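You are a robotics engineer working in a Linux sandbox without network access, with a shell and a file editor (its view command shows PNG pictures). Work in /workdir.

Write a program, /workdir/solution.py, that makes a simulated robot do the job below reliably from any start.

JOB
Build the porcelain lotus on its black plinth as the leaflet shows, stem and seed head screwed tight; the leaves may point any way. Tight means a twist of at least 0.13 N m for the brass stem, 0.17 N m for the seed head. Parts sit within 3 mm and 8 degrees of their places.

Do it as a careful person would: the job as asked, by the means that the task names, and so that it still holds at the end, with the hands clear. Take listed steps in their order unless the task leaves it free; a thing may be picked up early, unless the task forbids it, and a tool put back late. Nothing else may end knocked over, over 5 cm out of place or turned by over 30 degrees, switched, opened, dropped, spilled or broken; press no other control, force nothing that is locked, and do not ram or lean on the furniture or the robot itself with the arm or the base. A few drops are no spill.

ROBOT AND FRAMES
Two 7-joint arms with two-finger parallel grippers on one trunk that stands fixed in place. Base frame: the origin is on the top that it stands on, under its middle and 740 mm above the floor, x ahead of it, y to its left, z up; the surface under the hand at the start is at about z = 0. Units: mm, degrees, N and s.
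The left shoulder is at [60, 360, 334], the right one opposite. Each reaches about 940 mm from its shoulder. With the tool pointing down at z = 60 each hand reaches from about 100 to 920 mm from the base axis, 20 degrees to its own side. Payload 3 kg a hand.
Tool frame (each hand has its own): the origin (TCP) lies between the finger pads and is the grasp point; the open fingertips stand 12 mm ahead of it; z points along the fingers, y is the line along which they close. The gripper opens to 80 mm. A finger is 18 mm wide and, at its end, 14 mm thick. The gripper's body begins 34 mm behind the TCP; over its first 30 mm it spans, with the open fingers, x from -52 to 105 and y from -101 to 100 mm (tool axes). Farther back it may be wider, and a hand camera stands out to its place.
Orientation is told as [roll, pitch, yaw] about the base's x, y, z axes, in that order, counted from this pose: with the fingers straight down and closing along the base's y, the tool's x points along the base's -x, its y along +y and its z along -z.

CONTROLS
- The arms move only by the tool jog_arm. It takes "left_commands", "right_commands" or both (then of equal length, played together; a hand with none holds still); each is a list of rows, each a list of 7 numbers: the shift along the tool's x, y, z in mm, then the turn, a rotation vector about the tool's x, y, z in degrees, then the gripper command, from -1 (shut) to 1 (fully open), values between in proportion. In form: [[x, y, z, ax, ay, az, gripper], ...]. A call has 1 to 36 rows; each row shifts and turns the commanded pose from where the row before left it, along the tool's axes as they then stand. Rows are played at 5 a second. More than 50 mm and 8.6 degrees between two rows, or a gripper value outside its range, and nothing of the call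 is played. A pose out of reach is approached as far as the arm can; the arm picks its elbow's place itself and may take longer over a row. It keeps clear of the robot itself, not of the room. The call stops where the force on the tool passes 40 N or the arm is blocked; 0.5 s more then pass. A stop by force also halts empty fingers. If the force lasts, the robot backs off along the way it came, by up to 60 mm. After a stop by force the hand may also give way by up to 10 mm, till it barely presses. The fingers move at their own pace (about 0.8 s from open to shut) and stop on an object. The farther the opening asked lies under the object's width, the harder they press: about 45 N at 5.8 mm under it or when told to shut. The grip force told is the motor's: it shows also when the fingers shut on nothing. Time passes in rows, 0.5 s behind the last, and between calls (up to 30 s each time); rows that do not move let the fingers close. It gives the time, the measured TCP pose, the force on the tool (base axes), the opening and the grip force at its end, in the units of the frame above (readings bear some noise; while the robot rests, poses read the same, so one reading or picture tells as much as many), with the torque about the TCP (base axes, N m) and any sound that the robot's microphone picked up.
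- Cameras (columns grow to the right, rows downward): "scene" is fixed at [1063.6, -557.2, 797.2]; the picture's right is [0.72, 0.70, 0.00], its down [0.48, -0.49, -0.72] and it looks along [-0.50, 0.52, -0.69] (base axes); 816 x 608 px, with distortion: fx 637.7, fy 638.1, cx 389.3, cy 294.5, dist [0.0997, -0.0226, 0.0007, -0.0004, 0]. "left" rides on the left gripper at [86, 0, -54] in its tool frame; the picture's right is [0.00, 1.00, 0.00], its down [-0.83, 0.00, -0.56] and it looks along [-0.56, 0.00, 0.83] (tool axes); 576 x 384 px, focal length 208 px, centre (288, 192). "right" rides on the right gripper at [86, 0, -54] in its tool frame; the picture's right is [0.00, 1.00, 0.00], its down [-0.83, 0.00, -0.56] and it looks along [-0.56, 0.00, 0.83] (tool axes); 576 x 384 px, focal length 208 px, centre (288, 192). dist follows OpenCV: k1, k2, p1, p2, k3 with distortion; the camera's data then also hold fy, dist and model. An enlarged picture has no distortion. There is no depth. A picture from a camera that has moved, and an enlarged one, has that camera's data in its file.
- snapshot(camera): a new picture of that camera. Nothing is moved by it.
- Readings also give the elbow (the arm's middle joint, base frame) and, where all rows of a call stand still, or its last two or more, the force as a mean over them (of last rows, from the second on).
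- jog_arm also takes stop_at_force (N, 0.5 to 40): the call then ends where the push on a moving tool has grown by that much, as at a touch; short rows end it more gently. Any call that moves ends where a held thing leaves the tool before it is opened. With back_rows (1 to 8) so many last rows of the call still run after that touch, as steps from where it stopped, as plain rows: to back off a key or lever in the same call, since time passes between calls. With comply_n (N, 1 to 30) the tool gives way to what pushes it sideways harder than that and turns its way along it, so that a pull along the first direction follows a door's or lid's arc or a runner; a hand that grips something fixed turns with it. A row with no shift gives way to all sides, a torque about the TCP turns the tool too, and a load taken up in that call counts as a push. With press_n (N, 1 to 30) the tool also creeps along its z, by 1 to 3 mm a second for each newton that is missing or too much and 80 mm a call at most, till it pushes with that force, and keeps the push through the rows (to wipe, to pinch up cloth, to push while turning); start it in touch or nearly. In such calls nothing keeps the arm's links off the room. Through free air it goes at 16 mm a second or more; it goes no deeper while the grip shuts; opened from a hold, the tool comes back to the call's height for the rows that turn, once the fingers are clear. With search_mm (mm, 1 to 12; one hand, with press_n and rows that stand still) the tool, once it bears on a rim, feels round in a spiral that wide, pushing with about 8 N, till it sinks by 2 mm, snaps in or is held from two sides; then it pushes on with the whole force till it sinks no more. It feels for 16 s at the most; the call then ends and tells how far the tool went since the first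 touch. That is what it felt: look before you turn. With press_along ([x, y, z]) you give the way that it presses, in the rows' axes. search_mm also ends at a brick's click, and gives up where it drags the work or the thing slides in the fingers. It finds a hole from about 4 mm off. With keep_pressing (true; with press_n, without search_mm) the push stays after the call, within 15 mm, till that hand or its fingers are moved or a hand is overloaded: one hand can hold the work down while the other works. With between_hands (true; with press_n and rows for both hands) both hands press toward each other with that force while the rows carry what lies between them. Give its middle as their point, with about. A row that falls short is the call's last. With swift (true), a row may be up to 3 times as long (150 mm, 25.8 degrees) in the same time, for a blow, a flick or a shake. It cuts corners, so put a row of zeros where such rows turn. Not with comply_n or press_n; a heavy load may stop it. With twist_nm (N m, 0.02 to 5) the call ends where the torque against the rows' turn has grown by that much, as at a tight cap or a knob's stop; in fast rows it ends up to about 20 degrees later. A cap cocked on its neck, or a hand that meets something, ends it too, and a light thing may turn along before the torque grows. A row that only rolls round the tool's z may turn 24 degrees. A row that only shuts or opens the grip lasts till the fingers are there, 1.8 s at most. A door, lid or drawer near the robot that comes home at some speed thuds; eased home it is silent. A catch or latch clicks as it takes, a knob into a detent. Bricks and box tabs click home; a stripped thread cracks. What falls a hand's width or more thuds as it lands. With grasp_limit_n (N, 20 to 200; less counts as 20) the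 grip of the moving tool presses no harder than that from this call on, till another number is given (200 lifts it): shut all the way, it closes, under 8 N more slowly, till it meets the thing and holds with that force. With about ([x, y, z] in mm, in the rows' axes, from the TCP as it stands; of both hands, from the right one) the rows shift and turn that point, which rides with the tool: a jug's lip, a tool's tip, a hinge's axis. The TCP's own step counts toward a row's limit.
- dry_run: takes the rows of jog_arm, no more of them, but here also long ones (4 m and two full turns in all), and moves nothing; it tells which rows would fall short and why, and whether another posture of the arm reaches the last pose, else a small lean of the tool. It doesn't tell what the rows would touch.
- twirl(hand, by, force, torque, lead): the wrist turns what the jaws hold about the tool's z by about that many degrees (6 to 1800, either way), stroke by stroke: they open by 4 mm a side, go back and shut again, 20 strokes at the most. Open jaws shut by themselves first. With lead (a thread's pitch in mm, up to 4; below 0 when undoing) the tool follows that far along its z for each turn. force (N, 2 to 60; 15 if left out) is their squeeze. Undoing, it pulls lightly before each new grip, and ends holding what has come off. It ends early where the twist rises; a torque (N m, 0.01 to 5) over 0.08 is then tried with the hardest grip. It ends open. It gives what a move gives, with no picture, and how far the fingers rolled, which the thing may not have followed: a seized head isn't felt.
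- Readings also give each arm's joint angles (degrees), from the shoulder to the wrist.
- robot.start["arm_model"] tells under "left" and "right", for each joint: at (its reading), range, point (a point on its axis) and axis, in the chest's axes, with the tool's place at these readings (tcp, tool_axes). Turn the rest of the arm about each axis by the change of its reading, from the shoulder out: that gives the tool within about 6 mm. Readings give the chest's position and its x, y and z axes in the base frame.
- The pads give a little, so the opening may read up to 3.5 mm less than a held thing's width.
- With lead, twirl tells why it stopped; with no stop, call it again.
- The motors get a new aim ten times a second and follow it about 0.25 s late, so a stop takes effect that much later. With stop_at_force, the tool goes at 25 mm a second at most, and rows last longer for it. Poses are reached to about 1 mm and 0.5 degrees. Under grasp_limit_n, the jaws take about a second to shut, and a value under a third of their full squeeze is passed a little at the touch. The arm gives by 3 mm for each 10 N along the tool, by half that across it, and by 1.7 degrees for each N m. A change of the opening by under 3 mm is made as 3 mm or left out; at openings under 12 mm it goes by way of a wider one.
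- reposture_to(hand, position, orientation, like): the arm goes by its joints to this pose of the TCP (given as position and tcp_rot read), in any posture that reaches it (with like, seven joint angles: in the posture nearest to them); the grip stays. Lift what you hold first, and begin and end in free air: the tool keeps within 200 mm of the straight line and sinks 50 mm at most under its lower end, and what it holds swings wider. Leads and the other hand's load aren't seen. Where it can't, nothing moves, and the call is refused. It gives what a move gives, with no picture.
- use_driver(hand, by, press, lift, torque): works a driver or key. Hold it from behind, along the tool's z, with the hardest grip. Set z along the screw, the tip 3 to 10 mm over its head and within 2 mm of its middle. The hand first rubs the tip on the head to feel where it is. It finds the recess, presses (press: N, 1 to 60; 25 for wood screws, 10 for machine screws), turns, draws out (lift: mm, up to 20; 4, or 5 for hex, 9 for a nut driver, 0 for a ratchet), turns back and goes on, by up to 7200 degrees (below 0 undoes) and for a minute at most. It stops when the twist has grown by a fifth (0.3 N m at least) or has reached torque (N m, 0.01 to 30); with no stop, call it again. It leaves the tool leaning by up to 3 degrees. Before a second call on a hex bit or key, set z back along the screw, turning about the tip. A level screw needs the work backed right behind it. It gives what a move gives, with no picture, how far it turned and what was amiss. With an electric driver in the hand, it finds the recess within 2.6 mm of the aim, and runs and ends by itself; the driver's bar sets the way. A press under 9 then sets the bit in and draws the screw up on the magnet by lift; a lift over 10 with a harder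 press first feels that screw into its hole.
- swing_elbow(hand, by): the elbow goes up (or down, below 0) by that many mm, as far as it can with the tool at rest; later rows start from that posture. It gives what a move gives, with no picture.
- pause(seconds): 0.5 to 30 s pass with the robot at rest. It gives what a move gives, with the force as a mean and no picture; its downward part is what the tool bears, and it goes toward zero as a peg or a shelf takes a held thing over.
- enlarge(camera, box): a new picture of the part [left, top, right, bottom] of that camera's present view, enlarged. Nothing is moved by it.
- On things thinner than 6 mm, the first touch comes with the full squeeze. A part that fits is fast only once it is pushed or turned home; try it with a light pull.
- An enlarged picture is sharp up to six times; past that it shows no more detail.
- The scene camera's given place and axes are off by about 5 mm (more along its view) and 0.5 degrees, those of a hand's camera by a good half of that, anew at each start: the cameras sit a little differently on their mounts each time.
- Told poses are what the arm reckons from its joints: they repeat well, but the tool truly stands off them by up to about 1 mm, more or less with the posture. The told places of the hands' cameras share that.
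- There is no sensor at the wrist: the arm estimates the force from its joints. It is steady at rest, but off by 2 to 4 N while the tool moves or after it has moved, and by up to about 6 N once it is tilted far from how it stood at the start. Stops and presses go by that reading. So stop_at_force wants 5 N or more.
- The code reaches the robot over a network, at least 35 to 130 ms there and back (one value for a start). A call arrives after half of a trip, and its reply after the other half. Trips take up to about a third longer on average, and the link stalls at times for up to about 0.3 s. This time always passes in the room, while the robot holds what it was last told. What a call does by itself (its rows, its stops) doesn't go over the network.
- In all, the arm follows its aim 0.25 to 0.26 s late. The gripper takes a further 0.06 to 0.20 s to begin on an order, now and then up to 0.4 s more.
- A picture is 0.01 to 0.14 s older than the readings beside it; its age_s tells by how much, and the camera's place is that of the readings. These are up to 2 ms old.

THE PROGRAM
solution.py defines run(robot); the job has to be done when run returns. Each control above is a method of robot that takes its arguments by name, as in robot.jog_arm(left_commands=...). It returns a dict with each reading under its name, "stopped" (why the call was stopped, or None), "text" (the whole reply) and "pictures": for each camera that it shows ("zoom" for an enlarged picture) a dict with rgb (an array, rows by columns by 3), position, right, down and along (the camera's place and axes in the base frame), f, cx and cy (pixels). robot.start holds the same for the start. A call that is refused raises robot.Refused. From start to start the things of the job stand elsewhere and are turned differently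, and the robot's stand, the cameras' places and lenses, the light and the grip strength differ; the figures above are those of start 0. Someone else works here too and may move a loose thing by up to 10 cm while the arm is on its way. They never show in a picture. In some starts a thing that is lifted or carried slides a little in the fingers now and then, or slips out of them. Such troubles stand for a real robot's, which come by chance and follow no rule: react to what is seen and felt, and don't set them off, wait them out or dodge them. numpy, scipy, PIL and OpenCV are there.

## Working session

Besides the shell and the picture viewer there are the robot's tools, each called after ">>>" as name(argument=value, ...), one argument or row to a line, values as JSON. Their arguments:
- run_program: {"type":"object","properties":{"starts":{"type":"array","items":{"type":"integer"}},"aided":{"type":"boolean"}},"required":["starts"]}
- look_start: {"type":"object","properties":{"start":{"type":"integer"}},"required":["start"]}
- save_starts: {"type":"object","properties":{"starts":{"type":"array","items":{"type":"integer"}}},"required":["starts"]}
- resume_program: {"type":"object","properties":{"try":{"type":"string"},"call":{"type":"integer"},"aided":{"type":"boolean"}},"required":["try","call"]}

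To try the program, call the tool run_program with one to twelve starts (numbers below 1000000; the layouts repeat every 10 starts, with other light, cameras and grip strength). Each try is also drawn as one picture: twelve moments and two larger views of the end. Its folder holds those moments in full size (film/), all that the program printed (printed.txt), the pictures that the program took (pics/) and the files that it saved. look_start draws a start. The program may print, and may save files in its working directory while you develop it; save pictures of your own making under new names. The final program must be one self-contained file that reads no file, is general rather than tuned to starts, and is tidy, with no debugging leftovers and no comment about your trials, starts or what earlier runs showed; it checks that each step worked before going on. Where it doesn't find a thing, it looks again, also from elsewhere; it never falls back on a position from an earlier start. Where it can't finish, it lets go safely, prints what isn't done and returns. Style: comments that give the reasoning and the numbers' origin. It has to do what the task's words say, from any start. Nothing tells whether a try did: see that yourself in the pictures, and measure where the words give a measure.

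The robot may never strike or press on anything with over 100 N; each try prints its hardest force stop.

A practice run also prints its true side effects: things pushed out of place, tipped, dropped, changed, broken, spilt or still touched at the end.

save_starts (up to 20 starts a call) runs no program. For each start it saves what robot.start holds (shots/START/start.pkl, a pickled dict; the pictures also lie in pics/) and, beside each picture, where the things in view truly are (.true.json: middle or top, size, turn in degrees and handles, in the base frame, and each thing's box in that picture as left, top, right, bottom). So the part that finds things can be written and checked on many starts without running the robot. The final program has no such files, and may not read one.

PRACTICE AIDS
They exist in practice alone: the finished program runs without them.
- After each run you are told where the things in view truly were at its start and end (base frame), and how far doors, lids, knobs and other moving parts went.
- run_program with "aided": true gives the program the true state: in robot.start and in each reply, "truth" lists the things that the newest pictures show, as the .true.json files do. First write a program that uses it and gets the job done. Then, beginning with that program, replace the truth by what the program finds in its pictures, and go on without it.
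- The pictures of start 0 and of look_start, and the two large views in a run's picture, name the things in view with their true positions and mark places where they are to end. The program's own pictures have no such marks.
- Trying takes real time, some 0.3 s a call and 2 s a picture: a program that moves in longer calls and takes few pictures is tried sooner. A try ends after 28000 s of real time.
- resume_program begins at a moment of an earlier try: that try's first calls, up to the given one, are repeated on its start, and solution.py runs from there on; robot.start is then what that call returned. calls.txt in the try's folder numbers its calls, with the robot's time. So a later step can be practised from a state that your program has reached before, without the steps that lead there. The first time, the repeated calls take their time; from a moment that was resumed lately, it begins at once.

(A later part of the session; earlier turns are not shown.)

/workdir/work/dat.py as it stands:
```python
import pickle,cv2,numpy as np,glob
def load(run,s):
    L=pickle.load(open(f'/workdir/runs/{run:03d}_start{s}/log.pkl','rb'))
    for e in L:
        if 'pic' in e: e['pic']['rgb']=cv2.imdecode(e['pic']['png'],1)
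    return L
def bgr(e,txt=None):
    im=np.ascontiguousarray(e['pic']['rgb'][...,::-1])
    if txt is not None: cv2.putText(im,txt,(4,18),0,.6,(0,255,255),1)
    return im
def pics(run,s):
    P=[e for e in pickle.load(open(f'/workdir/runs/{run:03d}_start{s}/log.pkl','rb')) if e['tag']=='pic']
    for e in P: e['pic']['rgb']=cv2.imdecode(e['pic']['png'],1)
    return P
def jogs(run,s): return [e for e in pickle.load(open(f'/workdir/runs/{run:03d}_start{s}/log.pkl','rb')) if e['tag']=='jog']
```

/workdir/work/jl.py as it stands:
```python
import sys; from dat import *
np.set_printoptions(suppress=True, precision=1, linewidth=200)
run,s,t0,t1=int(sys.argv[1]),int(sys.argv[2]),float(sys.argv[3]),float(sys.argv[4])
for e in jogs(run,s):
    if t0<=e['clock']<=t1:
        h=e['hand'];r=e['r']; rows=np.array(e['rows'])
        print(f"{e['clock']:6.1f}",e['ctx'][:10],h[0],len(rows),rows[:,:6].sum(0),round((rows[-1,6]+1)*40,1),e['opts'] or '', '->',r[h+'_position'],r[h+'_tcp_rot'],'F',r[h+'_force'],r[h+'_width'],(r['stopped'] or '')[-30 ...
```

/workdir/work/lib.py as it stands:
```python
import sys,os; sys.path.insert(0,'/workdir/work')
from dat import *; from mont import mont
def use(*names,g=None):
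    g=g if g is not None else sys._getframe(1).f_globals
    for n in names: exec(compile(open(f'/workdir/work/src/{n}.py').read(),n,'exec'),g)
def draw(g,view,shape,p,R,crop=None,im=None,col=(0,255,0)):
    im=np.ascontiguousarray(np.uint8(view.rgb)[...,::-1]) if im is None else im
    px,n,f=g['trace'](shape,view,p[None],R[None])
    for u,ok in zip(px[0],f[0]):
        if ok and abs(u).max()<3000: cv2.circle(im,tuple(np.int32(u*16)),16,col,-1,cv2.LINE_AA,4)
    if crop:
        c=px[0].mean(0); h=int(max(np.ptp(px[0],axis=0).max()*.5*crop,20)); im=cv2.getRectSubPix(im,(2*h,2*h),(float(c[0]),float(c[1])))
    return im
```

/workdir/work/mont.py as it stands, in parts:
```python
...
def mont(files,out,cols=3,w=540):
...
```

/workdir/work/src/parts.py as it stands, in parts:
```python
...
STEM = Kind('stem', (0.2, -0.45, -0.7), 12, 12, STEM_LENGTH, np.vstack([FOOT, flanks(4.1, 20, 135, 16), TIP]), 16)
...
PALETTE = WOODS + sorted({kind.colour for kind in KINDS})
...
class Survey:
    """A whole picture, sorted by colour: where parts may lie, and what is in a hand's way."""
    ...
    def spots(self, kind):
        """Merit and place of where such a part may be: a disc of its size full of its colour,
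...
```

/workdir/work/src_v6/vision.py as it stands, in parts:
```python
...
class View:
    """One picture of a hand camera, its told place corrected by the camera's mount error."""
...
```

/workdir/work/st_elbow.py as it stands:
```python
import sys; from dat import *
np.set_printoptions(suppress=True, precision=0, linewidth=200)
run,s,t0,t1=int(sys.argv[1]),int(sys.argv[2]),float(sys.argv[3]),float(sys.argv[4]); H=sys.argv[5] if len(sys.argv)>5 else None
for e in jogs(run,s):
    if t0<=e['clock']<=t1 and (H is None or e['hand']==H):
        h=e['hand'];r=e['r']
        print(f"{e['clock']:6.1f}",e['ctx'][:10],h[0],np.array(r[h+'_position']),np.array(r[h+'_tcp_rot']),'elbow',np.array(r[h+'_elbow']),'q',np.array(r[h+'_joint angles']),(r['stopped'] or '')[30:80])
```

```bash
cd /workdir/work; head -30 ../runs/025_start2016/log.txt | cut -c1-220; cat > t_stem2.py <<'EOF'
from lib import *
use('motion','vision','parts')
np.set_printoptions(suppress=True, precision=2, linewidth=200)
import re
# all logged runs: first survey of the right hand, stem spots against the truth
for d in sorted(glob.glob('/workdir/runs/02[0-5]_start*')):
    run,s=map(int,re.findall(r'(\d+)_start(\d+)',d)[0])
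    try: P=pics(run,s)
    except Exception as e: continue
    S=[e for e in P if e['ctx'].endswith('find/survey')][:2]
    for e in S:
        T=[t for t in e['truth'] or [] if 'brass' in t['name']]
        sv=Survey(View(e['pic'],e['mount']))
        sp=sv.spots(STEM)
        print(run,s,e['hand'],T and T[0]['centre'],[(round(float(m),2),np.round(p.mean(0)[:2]-(T[0]['centre'][:2] if T else 0)).tolist(),'U' if np.ptp(p[:,2])>0 else 'L') for m,p in sp])
EOF
python3 t_stem2.py | cut -c1-250
```

```text
[   1.4] mount right [ 0.9  -0.77 -1.75 -0.   -0.   -0.39]
[   3.5] mount left [-0.61 -1.17 -0.07 -0.   -0.   -0.04]
[   3.5]   #4 fit_plinth 0.67 plinth [471.8   39.75   0.  ] ax [ 0.   0.  57.3] yaw -0.1 TRUE [470.0, 40.0, 21.0] yaw 90.0 tilt 0
[   3.5]   #4 fit_plinth 0.67 plinth [471.8   39.75   0.  ] ax [ 0.   0.  57.3] yaw -0.1 TRUE [470.0, 40.0, 21.0] yaw 90.0 tilt 0
[  13.3]   #6 recognise stem at [ 378.   -157.01   90.  ] 0.29 stem [ 391.17 -174.14   10.  ] ax [ 0.  -0.  57.3] yaw 0.0 TRUE [395.0, -180.0, 101.0] yaw 180.0 tilt 0
[  19.7]   #8 recognise stem at [ 548.   -605.01   12.  ] 0.30 stem [ 470.56 -604.66    5.48] ax [57.1  -4.02 -2.6 ] yaw -4.1 TRUE [395.0, -180.0, 101.0] yaw 180.0 tilt 0
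[  30.0]   #10 recognise stem at [322.   655.79  12.  ] 0.36 stem [256.8  656.38  25.3 ] ax [56.46  3.24 -9.18] yaw 3.6 TRUE [395.0, -180.0, 101.0] yaw 180.0 tilt 0
[  40.1]   #12 recognise stem at [ 414.   -205.01   90.  ] 0.29 stem [ 400.93 -189.06    0.  ] ax [-0.  -0.  57.3] yaw -0.0 TRUE [395.0, -180.0, 101.0] yaw 180.0 tilt 0
[  46.5]   #14 recognise stem at [ 628.   -605.01   12.  ] 0.25 stem [ 692.39 -605.95    6.07] ax [-56.89   0.54   6.79] yaw -0.5 TRUE [395.0, -180.0, 101.0] yaw 180.0 tilt 0
[  52.3]   #16 recognise stem at [ 332.   -703.01   12.  ] 0.35 stem [ 249.03 -694.45  -14.12] ax [55.61 -3.34 13.4 ] yaw -3.0 TRUE [395.0, -180.0, 101.0] yaw 180.0 tilt 0
[  63.8]   #18 recognise stem at [232.   749.79  12.  ] 0.22 stem [226.54 671.88  22.  ] ax [ 3.31 57.14 -2.6 ] yaw -3.4 TRUE [395.0, -180.0, 101.0] yaw 180.0 tilt 0
[  69.5]   #20 recognise stem at [562.   747.79  90.  ] 0.26 stem [566.63 748.11   0.  ] ax [-0.  -0.  57.3] yaw -0.0 TRUE [395.0, -180.0, 101.0] yaw 180.0 tilt 0
[  75.1]   #22 recognise stem at [454.   709.79  90.  ] 0.14 stem [469.52 726.08   0.  ] ax [-0.   0.  57.3] yaw -0.0 TRUE [395.0, -180.0, 101.0] yaw 180.0 tilt 0
[  79.7]   #24 recognise stem at [386.   655.79  12.  ] 0.47 stem [307.46 662.27   1.95] ax [57.23  0.84 -2.6 ] yaw 0.8 TRUE [395.0, -180.0, 101.0] yaw 180.0 tilt 0
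[  79.7]   grasp left [387.55 663.45   2.31] -179 [-0.  -2.6 -0. ] out [0. 0. 0.]
[  89.4]   #25 line_up 0.40 stem [303.89 658.37   1.95] ax [57.23  1.08 -2.6 ] yaw 1.1 TRUE [395.0, -180.0, 101.0] yaw 180.0 tilt 0
[  92.8]    jog pick_up left stopped in row 1 (left hand): the force on the tool changed  [] [] [384.3, 660.5, 12.7] [0.7, -1.5, -0.6] 29.8
[  94.1] SETBACK in pick_up something is in the way to the stem
[ 103.9] END
20 50 right [400.0, -236.0, 101.0] [(1.02, [4.0, -4.0], 'U'), (0.46, [-64.0, 58.0], 'L'), (0.41, [202.0, -388.0], 'L'), (0.37, [262.0, -388.0], 'L'), (0.36, [-66.0, -444.0], 'L')]
20 50 left [400.0, -236.0, 101.0] [(0.49, [-60.0, 939.0], 'L'), (0.46, [24.0, 939.0], 'L'), (0.46, [80.0, 961.0], 'U'), (0.36, [-122.0, 939.0], 'L'), (0.36, [94.0, 885.0], 'L')]
20 51 right [395.0, -230.0, 101.0] [(0.95, [-3.0, 4.0], 'U'), (0.5, [-55.0, 50.0], 'L'), (0.34, [313.0, -46.0], 'L'), (0.25, [-101.0, 92.0], 'L'), (0.25, [321.0, -132.0], 'L')]
20 51 left [395.0, -230.0, 101.0] [(0.5, [-71.0, 837.0], 'L'), (0.46, [-57.0, 937.0], 'L'), (0.45, [-157.0, 979.0], 'L'), (0.4, [121.0, 883.0], 'L'), (0.4, [-5.0, 837.0], 'L')]
20 52 right [395.0, -180.0, 101.0] [(1.01, [-7.0, 10.0], 'U'), (0.57, [-45.0, 64.0], 'L'), (0.52, [229.0, -426.0], 'L'), (0.51, [-71.0, -524.0], 'L'), (0.45, [123.0, -426.0], 'L')]
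20 52 left [395.0, -180.0, 101.0] [(0.41, [65.0, 853.0], 'U'), (0.37, [125.0, 869.0], 'U'), (0.35, [19.0, 109.0], 'U'), (0.32, [65.0, 925.0], 'U'), (0.26, [-11.0, 469.0], 'U')]
20 53 right [395.0, -230.0, 101.0] [(0.89, [5.0, -2.0], 'U'), (0.45, [-43.0, 44.0], 'U'), (0.3, [-95.0, 94.0], 'L')]
20 53 left [395.0, -230.0, 101.0] [(0.47, [245.0, 884.0], 'L'), (0.47, [-33.0, 938.0], 'L'), (0.44, [31.0, 938.0], 'L'), (0.43, [103.0, 938.0], 'L'), (0.42, [-75.0, 882.0], 'L')]
20 54 right [395.0, -230.0, 101.0] [(1.03, [9.0, -4.0], 'U'), (0.57, [-35.0, 38.0], 'U'), (0.34, [-79.0, 80.0], 'L')]
20 54 left [395.0, -230.0, 101.0] [(0.5, [-65.0, 880.0], 'L'), (0.49, [127.0, 882.0], 'L'), (0.49, [79.0, 926.0], 'U'), (0.48, [19.0, 880.0], 'L'), (0.43, [193.0, 882.0], 'L')]
20 55 right [395.0, -230.0, 101.0] [(1.01, [1.0, -2.0], 'U'), (0.47, [-67.0, 58.0], 'L')]
20 55 left [395.0, -230.0, 101.0] [(0.49, [63.0, 949.0], 'U'), (0.27, [91.0, 893.0], 'U')]
20 56 right [395.0, -180.0, 101.0] [(1.07, [-7.0, 9.0], 'U'), (0.54, [-45.0, 61.0], 'L'), (0.34, [-81.0, 111.0], 'L'), (0.31, [29.0, -43.0], 'U'), (0.27, [-103.0, -427.0], 'L')]
20 56 left [395.0, -180.0, 101.0] [(0.5, [185.0, 905.0], 'L'), (0.49, [99.0, 905.0], 'L'), (0.48, [245.0, 849.0], 'L'), (0.45, [269.0, 905.0], 'L'), (0.44, [17.0, 905.0], 'L')]
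20 57 right [395.0, -230.0, 101.0] [(0.96, [5.0, -4.0], 'U'), (0.44, [-53.0, 52.0], 'L'), (0.41, [271.0, -396.0], 'L'), (0.41, [-67.0, -450.0], 'L'), (0.41, [197.0, -396.0], 'L')]
20 57 left [395.0, -230.0, 101.0] [(0.5, [189.0, 836.0], 'L'), (0.5, [311.0, 766.0], 'L'), (0.46, [-73.0, 834.0], 'L'), (0.44, [235.0, 936.0], 'L'), (0.43, [55.0, 836.0], 'L')]
20 58 right [395.0, -230.0, 101.0] [(0.94, [-7.0, 7.0], 'U'), (0.5, [-51.0, 51.0], 'L'), (0.47, [217.0, -493.0], 'L'), (0.43, [-55.0, -393.0], 'L'), (0.41, [155.0, -493.0], 'L')]
20 58 left [395.0, -230.0, 101.0] [(0.56, [311.0, 768.0], 'L'), (0.55, [-45.0, 836.0], 'L'), (0.52, [141.0, 882.0], 'L'), (0.51, [19.0, 836.0], 'L'), (0.5, [227.0, 882.0], 'L')]
20 59 right [395.0, -230.0, 101.0] [(0.97, [3.0, -3.0], 'U'), (0.51, [-33.0, -489.0], 'L'), (0.51, [235.0, -389.0], 'L'), (0.5, [233.0, -487.0], 'L'), (0.48, [29.0, -489.0], 'L')]
20 59 left [395.0, -230.0, 101.0] [(0.38, [77.0, 939.0], 'U'), (0.29, [131.0, 979.0], 'L'), (0.27, [109.0, 887.0], 'U'), (0.26, [27.0, 975.0], 'L')]
21 1000 right [400.0, -236.0, 101.0] [(1.03, [4.0, -4.0], 'U'), (0.48, [-64.0, 58.0], 'L'), (0.26, [218.0, -390.0], 'L')]
21 1000 left [400.0, -236.0, 101.0] [(0.49, [-48.0, 939.0], 'L'), (0.44, [16.0, 939.0], 'L'), (0.42, [80.0, 981.0], 'U'), (0.42, [82.0, 885.0], 'L'), (0.4, [-18.0, 885.0], 'L')]
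21 1001 right [395.0, -230.0, 101.0] [(0.99, [3.0, -3.0], 'U'), (0.43, [-49.0, 45.0], 'L'), (0.31, [-97.0, 89.0], 'L')]
21 1001 left [395.0, -230.0, 101.0] [(0.46, [87.0, 906.0], 'U'), (0.45, [55.0, 976.0], 'L'), (0.44, [-79.0, 934.0], 'L'), (0.39, [143.0, 880.0], 'L'), (0.37, [-15.0, 934.0], 'L')]
21 1002 right [395.0, -180.0, 101.0] [(1.04, [-9.0, 11.0], 'U'), (0.57, [-47.0, 65.0], 'L'), (0.36, [27.0, -39.0], 'U'), (0.34, [-85.0, 115.0], 'L'), (0.28, [323.0, -119.0], 'L')]
21 1002 left [395.0, -180.0, 101.0] [(0.5, [115.0, 895.0], 'U'), (0.48, [-29.0, 849.0], 'L'), (0.43, [49.0, 923.0], 'L'), (0.41, [-75.0, 905.0], 'L'), (0.37, [63.0, 831.0], 'U')]
21 1003 right [395.0, -230.0, 101.0] [(0.95, [-3.0, 6.0], 'U'), (0.5, [-53.0, 50.0], 'L'), (0.43, [-79.0, -446.0], 'L'), (0.39, [-5.0, -490.0], 'L'), (0.35, [183.0, -492.0], 'L')]
21 1003 left [395.0, -230.0, 101.0] [(0.56, [145.0, 558.0], 'U'), (0.48, [-65.0, 930.0], 'L'), (0.47, [69.0, 928.0], 'U'), (0.37, [-1.0, 930.0], 'L'), (0.36, [-129.0, 930.0], 'L')]
21 1004 right [395.0, -230.0, 101.0] [(0.9, [7.0, -4.0], 'U'), (0.48, [-65.0, 62.0], 'L')]
21 1004 left [395.0, -230.0, 101.0] [(0.37, [87.0, 974.0], 'U'), (0.29, [79.0, 904.0], 'U'), (0.28, [-1.0, 460.0], 'U'), (0.25, [7.0, 932.0], 'L')]
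21 1005 right [395.0, -230.0, 101.0] [(0.93, [3.0, -3.0], 'U'), (0.45, [-67.0, 61.0], 'L')]
21 1005 left [395.0, -230.0, 101.0] [(0.5, [111.0, 981.0], 'U'), (0.38, [113.0, 909.0], 'U'), (0.37, [51.0, 981.0], 'L'), (0.31, [43.0, 909.0], 'L'), (0.27, [91.0, 849.0], 'U')]
21 1006 right [395.0, -180.0, 101.0] [(1.03, [3.0, -3.0], 'U'), (0.6, [-43.0, 61.0], 'L'), (0.37, [-81.0, 113.0], 'L')]
21 1006 left [395.0, -180.0, 101.0] [(0.39, [25.0, 114.0], 'U'), (0.34, [113.0, 924.0], 'U'), (0.32, [25.0, 476.0], 'U'), (0.28, [43.0, 906.0], 'L'), (0.26, [83.0, 854.0], 'U')]
21 1007 right [395.0, -230.0, 101.0] [(0.93, [-1.0, 2.0], 'U'), (0.49, [-53.0, 50.0], 'L'), (0.47, [15.0, -496.0], 'L'), (0.46, [-45.0, -452.0], 'L'), (0.46, [175.0, -452.0], 'L')]
21 1007 left [395.0, -230.0, 101.0] [(0.47, [59.0, 832.0], 'L'), (0.44, [-47.0, 876.0], 'L'), (0.44, [-3.0, 832.0], 'L'), (0.41, [-87.0, 930.0], 'L'), (0.4, [177.0, 832.0], 'L')]
21 68 right [395.0, -230.0, 101.0] [(0.99, [3.0, -2.0], 'U'), (0.48, [-67.0, 64.0], 'L')]
21 68 left [395.0, -230.0, 101.0] [(0.53, [23.0, 938.0], 'L'), (0.51, [-39.0, 938.0], 'L'), (0.51, [109.0, 982.0], 'U'), (0.45, [77.0, 910.0], 'U'), (0.43, [159.0, 938.0], 'L')]
21 69 right [395.0, -230.0, 101.0] [(0.96, [-9.0, 8.0], 'U'), (0.48, [231.0, -448.0], 'L'), (0.46, [-73.0, 62.0], 'L'), (0.44, [165.0, -492.0], 'L'), (0.4, [-79.0, -394.0], 'L')]
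21 69 left [395.0, -230.0, 101.0] [(0.63, [-71.0, 834.0], 'L'), (0.6, [7.0, 834.0], 'L'), (0.54, [309.0, 744.0], 'L'), (0.54, [309.0, 806.0], 'L'), (0.51, [309.0, 678.0], 'L')]
22 70 right [400.0, -236.0, 101.0] [(1.0, [6.0, -3.0], 'U'), (0.48, [-60.0, 57.0], 'L')]
22 70 left [400.0, -236.0, 101.0] [(0.58, [-82.0, 889.0], 'L'), (0.53, [62.0, 971.0], 'U'), (0.5, [142.0, 891.0], 'L'), (0.48, [-18.0, 889.0], 'L'), (0.46, [80.0, 891.0], 'L')]
22 71 right [395.0, -230.0, 101.0] [(1.02, [1.0, -2.0], 'U'), (0.48, [-53.0, 50.0], 'L'), (0.42, [-51.0, -492.0], 'L'), (0.37, [-103.0, -448.0], 'L'), (0.35, [23.0, -492.0], 'L')]
22 71 left [395.0, -230.0, 101.0] [(0.41, [85.0, 956.0], 'U')]
22 72 right [395.0, -180.0, 101.0] [(0.89, [-5.0, 8.0], 'U'), (0.54, [235.0, -426.0], 'L'), (0.52, [181.0, -526.0], 'L'), (0.47, [-43.0, 62.0], 'L'), (0.46, [25.0, -526.0], 'L')]
22 72 left [395.0, -180.0, 101.0] [(0.48, [77.0, 898.0], 'U'), (0.32, [23.0, 132.0], 'U'), (0.27, [-7.0, 470.0], 'U')]
22 73 right [395.0, -230.0, 101.0] [(0.93, [-5.0, 5.0], 'U'), (0.47, [-61.0, 57.0], 'L')]
22 73 left [395.0, -230.0, 101.0] [(0.53, [71.0, 909.0], 'U'), (0.46, [91.0, 979.0], 'U'), (0.42, [141.0, 559.0], 'U'), (0.41, [263.0, 883.0], 'L'), (0.37, [-73.0, 937.0], 'L')]
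22 74 right [395.0, -230.0, 101.0] [(0.96, [5.0, -4.0], 'U'), (0.47, [-61.0, 60.0], 'L'), (0.3, [-93.0, -396.0], 'L')]
22 74 left [395.0, -230.0, 101.0] [(0.47, [79.0, 977.0], 'U'), (0.41, [79.0, 905.0], 'U')]
22 75 right [395.0, -230.0, 101.0] [(0.94, [5.0, -5.0], 'U'), (0.51, [79.0, -397.0], 'L'), (0.5, [-81.0, -397.0], 'L'), (0.49, [243.0, -397.0], 'L'), (0.49, [-5.0, -397.0], 'L')]
22 75 left [395.0, -230.0, 101.0] [(0.42, [71.0, 941.0], 'U'), (0.29, [75.0, 881.0], 'U'), (0.28, [23.0, 483.0], 'U'), (0.25, [257.0, 885.0], 'L')]
22 76 right [395.0, -180.0, 101.0] [(0.98, [-3.0, 4.0], 'U'), (0.58, [-47.0, 64.0], 'L'), (0.46, [-63.0, -426.0], 'L'), (0.45, [209.0, -426.0], 'L'), (0.43, [-11.0, -524.0], 'L')]
22 76 left [395.0, -180.0, 101.0] [(0.49, [69.0, 893.0], 'U'), (0.37, [21.0, 109.0], 'U'), (0.3, [249.0, 909.0], 'U')]
22 77 right [395.0, -230.0, 101.0] [(0.88, [3.0, -3.0], 'U'), (0.48, [237.0, -497.0], 'L'), (0.46, [-81.0, -397.0], 'L'), (0.46, [3.0, -397.0], 'L'), (0.45, [219.0, -397.0], 'L')]
22 77 left [395.0, -230.0, 101.0] [(0.49, [-11.0, 934.0], 'L'), (0.44, [51.0, 934.0], 'L'), (0.41, [-73.0, 934.0], 'L'), (0.34, [-37.0, 878.0], 'L'), (0.33, [209.0, 880.0], 'L')]
22 78 right [395.0, -230.0, 101.0] [(1.0, [3.0, -1.0], 'U'), (0.49, [-51.0, 49.0], 'L'), (0.3, [-97.0, 89.0], 'L')]
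22 78 left [395.0, -230.0, 101.0] [(0.5, [71.0, 958.0], 'U'), (0.38, [-65.0, 882.0], 'L'), (0.37, [59.0, 882.0], 'L'), (0.35, [143.0, 882.0], 'L'), (0.32, [-5.0, 882.0], 'L')]
22 79 right [395.0, -230.0, 101.0] [(1.01, [1.0, -3.0], 'U'), (0.49, [-43.0, 39.0], 'U'), (0.31, [-89.0, 79.0], 'L')]
22 79 left [395.0, -230.0, 101.0] [(0.55, [119.0, 959.0], 'U'), (0.34, [113.0, 887.0], 'U'), (0.28, [53.0, 937.0], 'L'), (0.26, [189.0, 883.0], 'L'), (0.25, [1.0, 883.0], 'L')]
24 82 right [395.0, -180.0, 101.0] [(1.03, [-9.0, 12.0], 'U'), (0.62, [-47.0, 66.0], 'L'), (0.4, [27.0, -38.0], 'U'), (0.38, [-83.0, 118.0], 'L'), (0.34, [-57.0, -422.0], 'L')]
24 82 left [395.0, -180.0, 101.0] [(0.46, [57.0, 897.0], 'U'), (0.38, [25.0, 113.0], 'U'), (0.37, [193.0, 925.0], 'U'), (0.36, [65.0, 825.0], 'U'), (0.33, [313.0, 769.0], 'L')]
24 83 right [395.0, -230.0, 101.0] [(1.01, [3.0, -2.0], 'U'), (0.53, [-55.0, 54.0], 'L'), (0.39, [-65.0, -494.0], 'L'), (0.38, [-55.0, -396.0], 'L'), (0.33, [19.0, -494.0], 'L')]
24 83 left [395.0, -230.0, 101.0] [(0.35, [45.0, 933.0], 'L'), (0.34, [-17.0, 933.0], 'L'), (0.25, [89.0, 975.0], 'U')]
24 88 right [395.0, -230.0, 101.0] [(1.01, [5.0, -4.0], 'U'), (0.45, [-45.0, 40.0], 'U'), (0.34, [-119.0, -450.0], 'L'), (0.34, [-67.0, -394.0], 'L'), (0.32, [-35.0, -450.0], 'L')]
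24 88 left [395.0, -230.0, 101.0] [(0.39, [71.0, 905.0], 'U'), (0.39, [53.0, 979.0], 'L'), (0.37, [-79.0, 879.0], 'L'), (0.36, [247.0, 879.0], 'L'), (0.34, [7.0, 879.0], 'L')]
25 86 right [395.0, -180.0, 101.0] [(1.03, [3.0, -4.0], 'U'), (0.64, [-45.0, 64.0], 'L'), (0.37, [-81.0, 112.0], 'L')]
25 86 left [395.0, -180.0, 101.0] [(0.51, [-19.0, 906.0], 'L'), (0.46, [117.0, 850.0], 'L'), (0.44, [53.0, 850.0], 'L'), (0.42, [251.0, 850.0], 'L'), (0.41, [179.0, 850.0], 'L')]
```

```bash
cd /workdir/work; cat > t_lab.py <<'EOF'
from lib import *
use('motion','vision','parts')
np.set_printoptions(suppress=True, precision=2, linewidth=200)
run,s=int(sys.argv[1]),int(sys.argv[2]); P=pics(run,s); ims=[]
COL=np.uint8([(200,200,200),(120,140,170),(60,60,90),(150,200,250)]+[np.clip(np.exp([c[1]+c[2],c[2],c[0]+c[2]])*170,0,255) for c in PALETTE[4:]])
COL[PALETTE.index(STEM.colour)]=(0,0,255)
for n in map(int,sys.argv[3:]):
    e=P[n]; sv=Survey(View(e['pic'],e['mount'])); ims+=[bgr(e,str(n)),COL[sv.labels]]
    print(n,e['ctx'],sv.table,'leaflet',None if sv.leaflet is None else (sv.leaflet[:,0].max().round(),sv.leaflet[:,1].min().round(),sv.leaflet[:,1].max().round()),[(round(float(m),2),np.round(p.mean(0)[:2]).tolist(),'U' if np.ptp(p[:,2])>0 else 'L') for m,p in sv.spots(STEM)])
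mont(ims,'a.png',2,800)
EOF
python3 t_lab.py 25 2016 2; cat mont.py
```

```text
2 find/survey/survey [ 0.17 -0.31  4.82] leaflet (np.float64(272.0), np.float64(-152.0), np.float64(242.0)) [(0.77, [378.0, -157.0], 'U'), (0.5, [628.0, -605.0], 'L'), (0.48, [414.0, -207.0], 'U'), (0.46, [548.0, -605.0], 'L'), (0.45, [384.0, -703.0], 'L')]
import cv2, numpy as np, sys
def mont(files,out,cols=3,w=540):
    ims=[]
    for f in files:
        im=cv2.imread(f) if isinstance(f,str) else f
        im=cv2.resize(im,(w,int(im.shape[0]*w/im.shape[1])),interpolation=cv2.INTER_AREA if im.shape[1]>w else cv2.INTER_CUBIC)
        if isinstance(f,str): cv2.putText(im,f.split('/')[-1][:-4],(4,14),0,0.5,(0,255,255),1)
        ims.append(im)
    h=max(i.shape[0] for i in ims)
    ims=[np.pad(i,((0,h-i.shape[0]),(0,0),(0,0))) for i in ims]
    while len(ims)%cols: ims.append(np.zeros_like(ims[0]))
    cv2.imwrite(out,np.vstack([np.hstack(ims[i:i+cols]) for i in range(0,len(ims),cols)]))
if __name__=='__main__':
    mont(sys.argv[4:],sys.argv[1],int(sys.argv[2]),int(sys.argv[3]))
```

View /workdir/work/a.png

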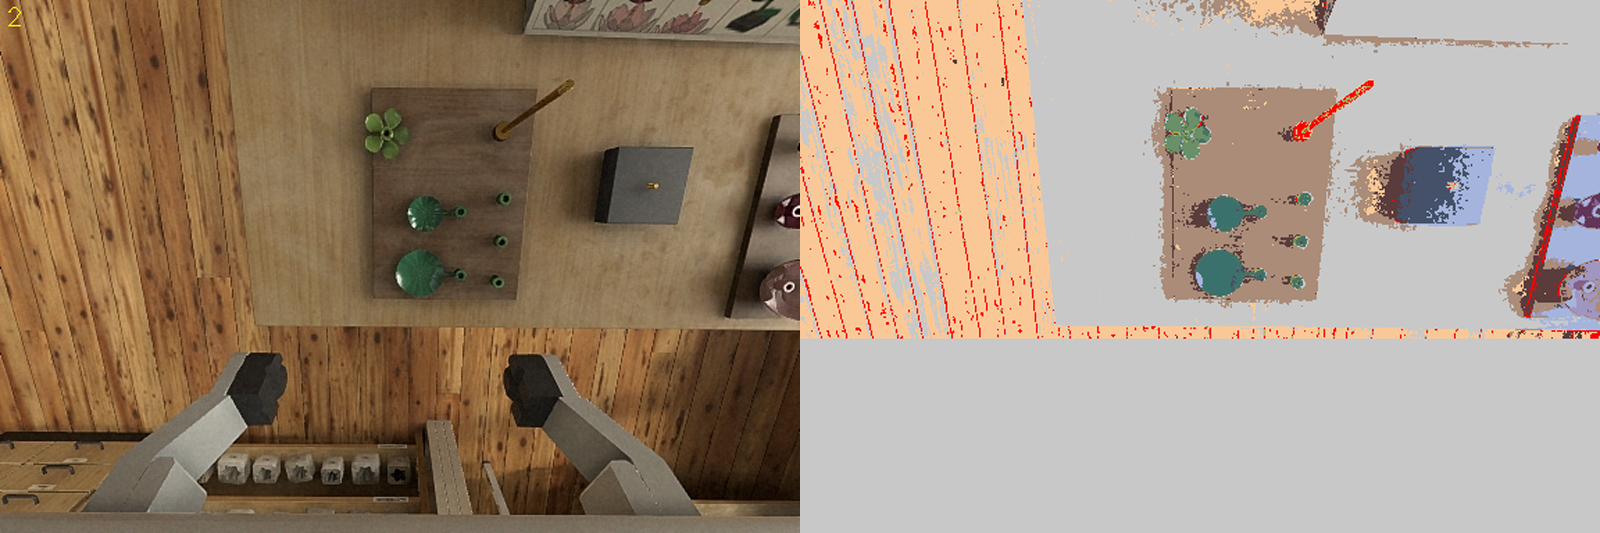

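```bash
cd /workdir/work; grep -n "CYCLE" ../runs/025_start2015/log.txt | cut -c1-260; grep -n "stopped\|SETBACK" ../runs/025_start2015/log.txt | cut -c1-200 | head -40
```

```text
29:[  63.2] CYCLE seed head 0 TRUE [400.0, 215.0, 23.0] yaw -179.0 tilt 0 est tilt 0 | OK pitch 0 dtilt 0 err [0.6 0.4 0.1]
40:[  99.0] CYCLE bead 0 TRUE [490.0, -220.0, 19.0] yaw 90.0 tilt 0 est tilt 0 | OK pitch 40 dtilt 0 err [ 0.7 -0.1  0.4]
51:[ 129.0] CYCLE sepal ring 0 TRUE [423.0, -416.0, 16.0] yaw -57.0 tilt 0 est tilt 0 | OK pitch -0 dtilt 0 err [-0.3 -0.7  0. ]
62:[ 163.1] CYCLE seed head 0 TRUE [379.0, 175.0, 23.0] yaw 8.0 tilt 0 est tilt 0 | OK pitch 1 dtilt 0 err [0.1 0.4 0. ]
75:[ 228.4] CYCLE bead FAILED TRUE [300.0, -354.0, 9.0] yaw 99.0 tilt 0 est tilt 0 | the  is no longer where it was | no  is to be seen
86:[ 248.7] CYCLE sepal ring 0 TRUE [549.0, -442.0, 10.0] yaw -93.0 tilt 14 est tilt 15 | OK pitch -2 dtilt 0 err [ -1.5   0.1 232.3]
135:[ 408.3] CYCLE seed head FAILED TRUE [286.0, 278.0, 41.0] yaw 66.0 tilt 44 est tilt 180 | the left hand did not get through: | the left hand did not get through: | something is in the way to the  | something is in the way to the  | something is in the way 
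146:[ 425.3] CYCLE sepal ring 0 TRUE [549.0, -442.0, 10.0] yaw -93.0 tilt 14 est tilt 26 | OK pitch 2 dtilt 10 err [109.8 224.9 233.5]
157:[ 462.9] CYCLE sepal ring 0 TRUE [549.0, -442.0, 10.0] yaw -93.0 tilt 14 est tilt 10 | OK pitch 0 dtilt -4 err [-176.    -2.4  233.3]
168:[ 494.0] CYCLE sepal ring 0 TRUE [549.0, -442.0, 10.0] yaw -93.0 tilt 14 est tilt 17 | OK pitch -1 dtilt 3 err [108.9 271.8 234.1]
179:[ 534.1] CYCLE sepal ring 0 TRUE [549.0, -442.0, 10.0] yaw -93.0 tilt 14 est tilt 24 | OK pitch 1 dtilt 10 err [-171.3  261.4  234.2]
190:[ 566.4] CYCLE sepal ring 0 TRUE [549.0, -442.0, 10.0] yaw -93.0 tilt 14 est tilt 0 | OK pitch -2 dtilt -12 err [104.3 234.7 233.6]
203:[ 598.4] CYCLE sepal ring 0 TRUE [549.0, -442.0, 10.0] yaw -93.0 tilt 14 est tilt 0 | OK pitch -0 dtilt -14 err [-158.6   41.1  232.7]
214:[ 630.4] CYCLE sepal ring 0 TRUE [549.0, -442.0, 10.0] yaw -93.0 tilt 14 est tilt 19 | OK pitch -2 dtilt 5 err [-167.     7.7  233.5]
225:[ 661.6] CYCLE sepal ring 0 TRUE [549.0, -442.0, 10.0] yaw -93.0 tilt 14 est tilt 23 | OK pitch 17 dtilt 8 err [ 46.7 265.8 231.9]
236:[ 696.0] CYCLE sepal ring 0 TRUE [549.0, -442.0, 10.0] yaw -93.0 tilt 14 est tilt 0 | OK pitch 18 dtilt -12 err [-235.6  -36.1  231.2]
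247:[ 729.1] CYCLE sepal ring 0 TRUE [549.0, -442.0, 10.0] yaw -93.0 tilt 14 est tilt 20 | OK pitch -1 dtilt 6 err [-85.1 272.6 234.1]
260:[ 761.1] CYCLE sepal ring 0 TRUE [549.0, -442.0, 10.0] yaw -93.0 tilt 14 est tilt 22 | OK pitch -2 dtilt 9 err [112.5 230.1 232.1]
274:[ 786.5] CYCLE sepal ring 0 TRUE [549.0, -442.0, 10.0] yaw -93.0 tilt 14 est tilt 6 | OK pitch 2 dtilt -8 err [-43.  139.8 234.1]
285:[ 817.3] CYCLE sepal ring 0 TRUE [549.0, -442.0, 10.0] yaw -93.0 tilt 14 est tilt 0 | OK pitch -0 dtilt -14 err [-185.2   93.3  231.7]
12:[  30.9]    jog feel_foot right stopped in row 1 (right hand): the force on the tool changed [] [] [468.1, -3.4, 195.7] [0.7, -0.7, -0.5] 8.1
16:[  36.0]    jog thread right stopped in row 1 (right hand): the force on the tool changed [] [] [470.3, -9.8, 189.9] [0.2, -0.7, 1.5] 8.1
70:[ 185.7] SETBACK in line_up the bead is no longer where it was
74:[ 223.2] SETBACK in find no bead is to be seen
93:[ 277.0]    jog line_up left stopped in row 5 (left hand): the force on the tool passed i [] [] [310.1, 272.5, 132.9] [-1.4, -2.8, 1.4] 40.3
94:[ 277.0] SETBACK in line_up the left hand did not get through: stopped in row 5 (left hand): the force on the tool passed its limit at 63 N (the readings are from after the stop); the commanded pos
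100:[ 297.8]    jog line_up left stopped in row 5 (left hand): the force on the tool passed i [] [] [308.7, 272.3, 130.2] [-0.5, -2.9, 1.4] 40.0
101:[ 297.8] SETBACK in line_up the left hand did not get through: stopped in row 5 (left hand): the force on the tool passed its limit at 107 N (the readings are from after the stop); the commanded p
107:[ 318.0]    jog line_up left stopped in row 5 (left hand): the arm was blocked; the comma [] [] [309.9, 272.2, 115.3] [-1.0, -3.3, 2.1] 40.0
109:[ 323.3]    jog pick_up left stopped in row 1 (left hand): the force on the tool changed  [] [] [324.1, 299.3, 24.5] [-1.2, -4.8, 2.6] 40.0
110:[ 324.5] SETBACK in pick_up something is in the way to the seed head
117:[ 348.3]    jog pick_up left stopped in row 1 (left hand): the force on the tool changed  [] [] [324.4, 300.1, 24.6] [-0.3, -3.7, 4.9] 40.0
118:[ 349.5] SETBACK in pick_up something is in the way to the seed head
125:[ 374.2]    jog pick_up left stopped in row 1 (left hand): the force on the tool changed  [] [] [324.1, 301.3, 22.6] [-2.0, -2.8, 0.7] 40.0
126:[ 375.4] SETBACK in pick_up something is in the way to the seed head
133:[ 399.8]    jog pick_up left stopped in row 1 (left hand): the force on the tool changed  [] [] [324.9, 302.0, 22.5] [-2.1, -3.0, 4.1] 39.9
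134:[ 401.0] SETBACK in pick_up something is in the way to the seed head
191:[ 571.8]    jog  right stopped in row 6 (right hand): the held thing left the tool; [] [] [394.3, -394.6, 54.3] [1.2, -1.4, -0.5] 0.0
248:[ 735.1]    jog  right stopped in row 1 (right hand): the held thing left the tool; [] [] [656.2, -212.2, 34.1] [-0.3, 0.3, 0.7] 0.0
261:[ 763.6]    jog  right stopped in row 6 (right hand): the held thing left the tool; [] [] [491.6, -303.3, 255.4] [0.6, -0.3, -0.7] 0.0
```

```bash
cd /workdir/work; sed -n 62,101p ../runs/025_start2015/log.txt | cut -c1-240; python3 jl.py 25 2015 268 299 | cut -c1-220
```

```text
[ 163.1] CYCLE seed head 0 TRUE [379.0, 175.0, 23.0] yaw 8.0 tilt 0 est tilt 0 | OK pitch 1 dtilt 0 err [0.1 0.4 0. ]
[ 172.7] == 4 bead
[ 174.7]   #43 fit_plinth 0.77 plinth [470.23  -9.11   0.  ] ax [ 0.   0.  57.3] yaw -0.1 TRUE [470.0, -10.0, 21.0] yaw 90.0 tilt 0
[ 174.7]   #43 fit_plinth 0.77 plinth [470.23  -9.12   0.  ] ax [ 0.   0.  57.3] yaw -0.1 TRUE [470.0, -10.0, 21.0] yaw 90.0 tilt 0
[ 174.7]   #43 fit_plinth 0.77 plinth [470.23  -9.11   0.  ] ax [ 0.   0.  57.3] yaw -0.1 TRUE [470.0, -10.0, 21.0] yaw 90.0 tilt 0
[ 181.2]   #45 recognise bead at [ 302.   -354.02   20.  ] 0.69 bead [ 300.15 -353.7     0.  ] ax [-0.   0.  57.3] yaw 0.0 TRUE [300.0, -354.0, 9.0] yaw 99.0 tilt 0
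[ 181.2]   grasp right [ 300.15 -353.7    17.5 ] -30 [ 0. 40.  0.] out [0. 0. 0.]
[ 185.7]   #46 line_up 0.04 bead [ 304.53 -353.8     0.  ] ax [-0.   0.  57.3] yaw 0.0 TRUE [300.0, -354.0, 9.0] yaw 99.0 tilt 0
[ 185.7] SETBACK in line_up the bead is no longer where it was
[ 192.2]   #51 fit_plinth 0.76 plinth [470.31  -9.08   0.  ] ax [ 0.   0.  57.3] yaw -0.1 TRUE [470.0, -10.0, 21.0] yaw 90.0 tilt 0
[ 192.2]   #51 fit_plinth 0.76 plinth [470.31  -9.11   0.  ] ax [ 0.   0.  57.3] yaw -0.1 TRUE [470.0, -10.0, 21.0] yaw 90.0 tilt 0
[ 192.2]   #51 fit_plinth 0.76 plinth [470.31  -9.08   0.  ] ax [ 0.   0.  57.3] yaw -0.1 TRUE [470.0, -10.0, 21.0] yaw 90.0 tilt 0
[ 223.2] SETBACK in find no bead is to be seen
[ 228.4] CYCLE bead FAILED TRUE [300.0, -354.0, 9.0] yaw 99.0 tilt 0 est tilt 0 | the  is no longer where it was | no  is to be seen
[ 228.4] == 5 sepal ring
[ 228.4]   #62 fit_plinth 0.76 plinth [469.99  -8.91   0.  ] ax [ 0.   0.  57.3] yaw -0.1 TRUE [470.0, -10.0, 21.0] yaw 90.0 tilt 0
[ 228.4]   #62 fit_plinth 0.76 plinth [469.99  -8.92   0.  ] ax [ 0.   0.  57.3] yaw -0.1 TRUE [470.0, -10.0, 21.0] yaw 90.0 tilt 0
[ 228.4]   #62 fit_plinth 0.76 plinth [469.99  -8.91   0.  ] ax [ 0.   0.  57.3] yaw -0.1 TRUE [470.0, -10.0, 21.0] yaw 90.0 tilt 0
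[ 233.1]   #64 recognise sepal ring at [ 548.   -436.82   20.  ] 0.75 sepal ring [ 549.5  -437.35    5.26] ax [ -6.81 -13.53  55.26] yaw 49.8 TRUE [549.0, -442.0, 10.0] yaw -93.0 tilt 14
[ 233.1]   grasp right [ 547.42 -441.48   22.14] 10 [12.29 -9.17 -0.  ] out [0. 0. 0.]
[ 238.7]   #65 line_up 0.64 sepal ring [ 548.87 -437.71    5.26] ax [ -7.01 -13.43  55.26] yaw 48.9 TRUE [549.0, -442.0, 10.0] yaw -93.0 tilt 14
[ 248.7]     picked sepal ring [ 0.6   0.02 17.41] ax [  0.35  -0.08 -57.29] yaw 14.7 w 16.5 42.9
[ 248.7]   #66 look_in_hand 0.67 sepal ring [ 548.15 -437.39  236.52] ax [ -4.62 -13.3   55.55] yaw 52.8 TRUE [549.0, -442.0, 10.0] yaw -93.0 tilt 14
[ 248.7]     held sepal ring [ 1.13  0.02 18.06] ax [ -2.2   -0.08 -57.27] yaw 45.3 w 16.5
[ 248.7] CYCLE sepal ring 0 TRUE [549.0, -442.0, 10.0] yaw -93.0 tilt 14 est tilt 15 | OK pitch -2 dtilt 0 err [ -1.5   0.1 232.3]
[ 260.8] == 6 seed head
[ 264.4]   #69 fit_plinth 0.76 plinth [470.08  -8.85   0.  ] ax [ 0.   0.  57.3] yaw -0.1 TRUE [470.0, -10.0, 21.0] yaw 90.0 tilt 0
[ 264.4]   #69 fit_plinth 0.76 plinth [470.08  -8.85   0.  ] ax [ 0.   0.  57.3] yaw -0.1 TRUE [470.0, -10.0, 21.0] yaw 90.0 tilt 0
[ 264.4]   #69 fit_plinth 0.76 plinth [470.08  -8.85   0.  ] ax [ 0.   0.  57.3] yaw -0.1 TRUE [470.0, -10.0, 21.0] yaw 90.0 tilt 0
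[ 270.4]   #71 recognise seed head at [330.   304.47  20.  ] 0.59 seed head [329.41 308.82  27.  ] ax [ -0.    0.  -57.3] yaw 180.0 TRUE [286.0, 278.0, 41.0] yaw 66.0 tilt 44
[ 270.4]   grasp left [329.41 308.82  16.5 ] -120 [ 0. 45. -0.] out [0. 0. 0.]
[ 277.0]    jog line_up left stopped in row 5 (left hand): the force on the tool passed i [] [] [310.1, 272.5, 132.9] [-1.4, -2.8, 1.4] 40.3
[ 277.0] SETBACK in line_up the left hand did not get through: stopped in row 5 (left hand): the force on the tool passed its limit at 63 N (the readings are from after the stop); the commanded pose is now the measured one
[ 284.9]   #74 fit_plinth 0.76 plinth [470.13  -8.91   0.  ] ax [ 0.   0.  57.3] yaw -0.1 TRUE [470.0, -10.0, 21.0] yaw 90.0 tilt 0
[ 284.9]   #74 fit_plinth 0.76 plinth [470.13  -8.92   0.  ] ax [ 0.   0.  57.3] yaw -0.1 TRUE [470.0, -10.0, 21.0] yaw 90.0 tilt 0
[ 284.9]   #74 fit_plinth 0.76 plinth [470.13  -8.91   0.  ] ax [ 0.   0.  57.3] yaw -0.1 TRUE [470.0, -10.0, 21.0] yaw 90.0 tilt 0
[ 291.2]   #76 recognise seed head at [330.   306.42  20.  ] 0.59 seed head [329.43 308.73  27.  ] ax [  0.    0.  -57.3] yaw -153.4 TRUE [286.0, 278.0, 41.0] yaw 66.0 tilt 44
[ 291.2]   grasp left [329.43 308.73  16.5 ] -120 [ 0. 45. -0.] out [0. 0. 0.]
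[ 297.8]    jog line_up left stopped in row 5 (left hand): the force on the tool passed i [] [] [308.7, 272.3, 130.2] [-0.5, -2.9, 1.4] 40.0
[ 297.8] SETBACK in line_up the left hand did not get through: stopped in row 5 (left hand): the force on the tool passed its limit at 107 N (the readings are from after the stop); the commanded pose is now the measured one
 270.4 find l 4 [   0.3 -139.9   -0.3    0.2    0.3    0.2] 80.0  -> [379.8, 235.8, 256.9] [-0.2, 35.1, 0.0] F [0.6, 0.9, 2.4] 79.8 
 275.5 line_up l 16 [ 43.5 -32.1  37.8 -77.4  10.   91.7] 40.0  -> [308.6, 271.6, 254.5] [-0.1, 45.1, -120.2] F [-1.1, -3.4, 1.2] 40.3 
 277.0 line_up l 6 [-138.3   -0.4  138.3    0.    -0.1   -0.1] 40.0  -> [310.1, 272.5, 132.9] [-0.1, 45.5, -119.5] F [-1.4, -2.8, 1.4] 40.3 d pose is now the measured one
 277.9 let_go l 1 [0. 0. 0. 0. 0. 0.] 48.3  -> [310.2, 272.5, 133.0] [0.0, 45.5, -119.5] F [-1.4, -2.8, 1.4] 48.4 
 279.1 let_go l 2 [  0.   0. -40.  -0.  -0.  -0.] 48.3  -> [295.5, 247.5, 161.6] [0.0, 45.5, -119.5] F [-0.8, -3.4, 1.2] 48.4 
 280.4 let_go l 4 [ 66.6   0.  -65.5  -0.   -0.   -0. ] 48.3  -> [296.0, 248.3, 254.5] [0.0, 45.3, -119.6] F [-2.1, -3.2, 1.1] 48.4 
 284.9 clear_hand l 16 [  35.   225.3 -115.8   65.8  -23.3  -98.9] 80.0  -> [558.7, 328.4, 387.9] [0.1, 22.1, 0.0] F [0.7, 0.2, 0.1] 80.0 
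 288.6 find l 6 [ 98.5  47.5 199.1   0.1  12.9   0. ] 80.0  -> [379.1, 375.8, 257.0] [-0.2, 34.9, 0.2] F [0.8, 1.4, 1.2] 80.0 
 291.2 find l 4 [  -0.  -139.5    0.8   -0.3    0.1    0.1] 80.0  -> [379.4, 236.6, 255.7] [0.0, 34.8, -0.2] F [1.2, 0.9, 1.1] 80.0 
 296.4 line_up l 16 [ 44.1 -32.4  36.2 -76.7  10.1  91.8] 40.0  -> [308.3, 271.8, 254.9] [-0.2, 45.0, -120.3] F [-1.8, -3.9, 1.6] 40.0 
 297.8 line_up l 6 [-138.5    0.1  138.7    0.    -0.    -0.2] 40.0  -> [308.7, 272.3, 130.2] [-0.2, 45.5, -119.6] F [-0.5, -2.9, 1.4] 40.0 d pose is now the measured one
 298.8 let_go l 1 [0. 0. 0. 0. 0. 0.] 48.0  -> [308.6, 272.3, 130.1] [-0.2, 45.5, -119.6] F [-0.6, -3.0, 1.5] 48.0 
```

```bash
cd /workdir/work; python3 st_elbow.py 25 2015 270 330 left | cut -c1-220; ls ../runs/025_start2015/ ../runs/025_start2015/film; tail -5 ../runs/025_start2015/printed.txt | cut -c1-300; python3 - <<'EOF'
from lib import *
P=pics(25,2015)
for e in P[67:72]:
    print(e['n'],e['ctx'],e['hand'],[(t['name'][:12],t['centre'],t['size'],t['yaw'],t['tilt']) for t in e['truth'] if 'leaflet' in t['name'] or 'seed' in t['name']])
EOF
python3 t_lab.py 25 2015 68
```

```text
 270.4 find l [380. 236. 257.] [-0. 35.  0.] elbow [ 96. 357. 659.] q [ 24.  -8.  -8. 138.   8.  84.  13.] 
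 275.5 line_up l [309. 272. 254.] [  -0.   45. -120.] elbow [-48. 458. 626.] q [ 44. -41.   3. 172. -44.  71. -51.] 
 277.0 line_up l [310. 272. 133.] [  -0.   46. -120.] elbow [ 61. 351. 660.] q [ 37. -13.   5. 172. -60.  52. -27.] the force on the tool passed its limit at 63 N (th
 277.9 let_go l [310. 272. 133.] [   0.   46. -120.] elbow [ 61. 351. 660.] q [ 37. -13.   5. 172. -60.  52. -27.] 
 279.1 let_go l [296. 248. 162.] [   0.   46. -120.] elbow [ 32. 371. 659.] q [ 42. -20.   8. 171. -49.  58. -33.] 
 280.4 let_go l [296. 248. 254.] [   0.   45. -120.] elbow [-39. 447. 633.] q [ 46. -38.   7. 169. -39.  73. -49.] 
 284.9 clear_hand l [559. 328. 388.] [ 0. 22.  0.] elbow [164. 350. 643.] q [ 16.   4. -14. 102.   2.  96.   2.] 
 288.6 find l [379. 376. 257.] [-0. 35.  0.] elbow [ 77. 378. 660.] q [ 13. -12. -15. 141.  -3.  85.   1.] 
 291.2 find l [379. 237. 256.] [ 0. 35. -0.] elbow [ 94. 355. 659.] q [ 22.  -9.  -5. 139.   8.  84.  13.] 
 296.4 line_up l [308. 272. 255.] [  -0.   45. -120.] elbow [-47. 460. 626.] q [ 45. -41.   2. 172. -44.  72. -51.] 
 297.8 line_up l [309. 272. 130.] [  -0.   46. -120.] elbow [ 65. 349. 660.] q [ 37. -13.   4. 172. -60.  52. -27.] the force on the tool passed its limit at 107 N (t
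 298.8 let_go l [309. 272. 130.] [  -0.   46. -120.] elbow [ 65. 349. 660.] q [ 37. -13.   4. 172. -60.  52. -27.] 
 299.8 let_go l [294. 248. 158.] [  -0.   45. -120.] elbow [ 35. 370. 659.] q [ 42. -19.   7. 171. -49.  58. -32.] 
 301.9 let_go l [294. 247. 254.] [  -0.   45. -120.] elbow [-37. 448. 633.] q [ 47. -38.   7. 169. -39.  73. -48.] 
 305.8 clear_hand l [560. 329. 388.] [ 0. 22.  0.] elbow [165. 349. 643.] q [ 17.   4. -14. 102.   2.  96.   2.] 
 309.2 find l [379. 375. 256.] [-0. 35.  0.] elbow [ 79. 378. 660.] q [ 14. -12. -16. 141.  -3.  85.   1.] 
 311.2 find l [380. 235. 256.] [ 0. 35.  0.] elbow [ 96. 355. 659.] q [ 22.  -8.  -6. 138.   9.  84.  13.] 
 316.5 line_up l [309. 272. 255.] [   0.   46. -120.] elbow [-47. 458. 627.] q [ 44. -41.   3. 172. -44.  72. -51.] 
 318.0 line_up l [310. 272. 115.] [   0.   45. -120.] elbow [ 83. 335. 659.] q [ 36.  -9.   4. 171. -63.  50. -23.] the arm was blocked; the commanded pose is now the
 319.9 line_up l [308. 272.  58.] [   0.   45. -120.] elbow [156. 287. 638.] q [ 34.   7.   4. 166. -75.  47.  -9.] 
 321.4 pick_up l [314. 286.  42.] [   0.   45. -120.] elbow [179. 280. 627.] q [ 33.  12.   2. 165. -82.  46.  -5.] 
 323.3 pick_up l [324. 299.  24.] [   0.   45. -120.] elbow [202. 274. 615.] q [ 31.  16.  -0. 163. -88.  45.  -2.] the force on the tool changed by as much as was as
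 324.5 pick_up l [307. 271.  59.] [   0.   45. -120.] elbow [154. 288. 638.] q [ 34.   7.   5. 166. -75.  47.  -9.] 
 325.4 let_go l [307. 271.  60.] [   0.   45. -120.] elbow [154. 288. 638.] q [ 34.   7.   5. 166. -75.  47.  -9.] 
 326.4 let_go l [293. 246.  88.] [   0.   45. -120.] elbow [115. 302. 651.] q [ 38.  -0.   9. 168. -63.  50. -16.] 
 328.0 let_go l [292. 247. 256.] [   0.   45. -120.] elbow [-46. 449. 630.] q [ 45. -40.   9. 170. -38.  72. -50.] 
../runs/025_start2015/:
calls.txt
film
film.png
log.pkl
log.txt
pics
printed.txt
solution.py

../runs/025_start2015/film:
00_0s.png
01_32s.png
02_69s.png
03_103s.png
04_145s.png
05_201s.png
06_279s.png
07_389s.png
08_532s.png
09_624s.png
10_729s.png
11_830s.png
67 find/survey/survey right [('seed head', [286.0, 278.0, 41.0], [27.0, 27.0, 26.0], 66.0, 44), ('lotus leafle', [190.0, -10.0, 133.0], [420.0, 193.0, 265.0], 90.0, 0)]
68 find/survey/survey left [('seed head', [286.0, 278.0, 41.0], [27.0, 27.0, 26.0], 66.0, 44), ('lotus leafle', [190.0, -10.0, 133.0], [420.0, 193.0, 265.0], 90.0, 0)]
69 find/find_plinth right [('seed head', [286.0, 278.0, 41.0], [27.0, 27.0, 26.0], 66.0, 44), ('lotus leafle', [190.0, -10.0, 133.0], [420.0, 193.0, 265.0], 90.0, 0)]
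70 find left [('seed head', [286.0, 278.0, 41.0], [27.0, 27.0, 26.0], 66.0, 44), ('lotus leafle', [190.0, -10.0, 133.0], [420.0, 193.0, 265.0], 90.0, 0)]
71 find left [('seed head', [286.0, 278.0, 41.0], [27.0, 27.0, 26.0], 66.0, 44), ('lotus leafle', [190.0, -10.0, 133.0], [420.0, 193.0, 265.0], 90.0, 0)]
68 find/survey/survey [ 0.22 -0.35  5.21] leaflet (np.float64(288.0), np.float64(-253.0), np.float64(202.0)) [(0.9, [468.0, -60.0], 'U'), (0.55, [474.0, 8.0], 'U'), (0.43, [474.0, 662.0], 'U'), (0.38, [484.0, 734.0], 'U'), (0.27, [542.0, 656.0], 'L')]
```

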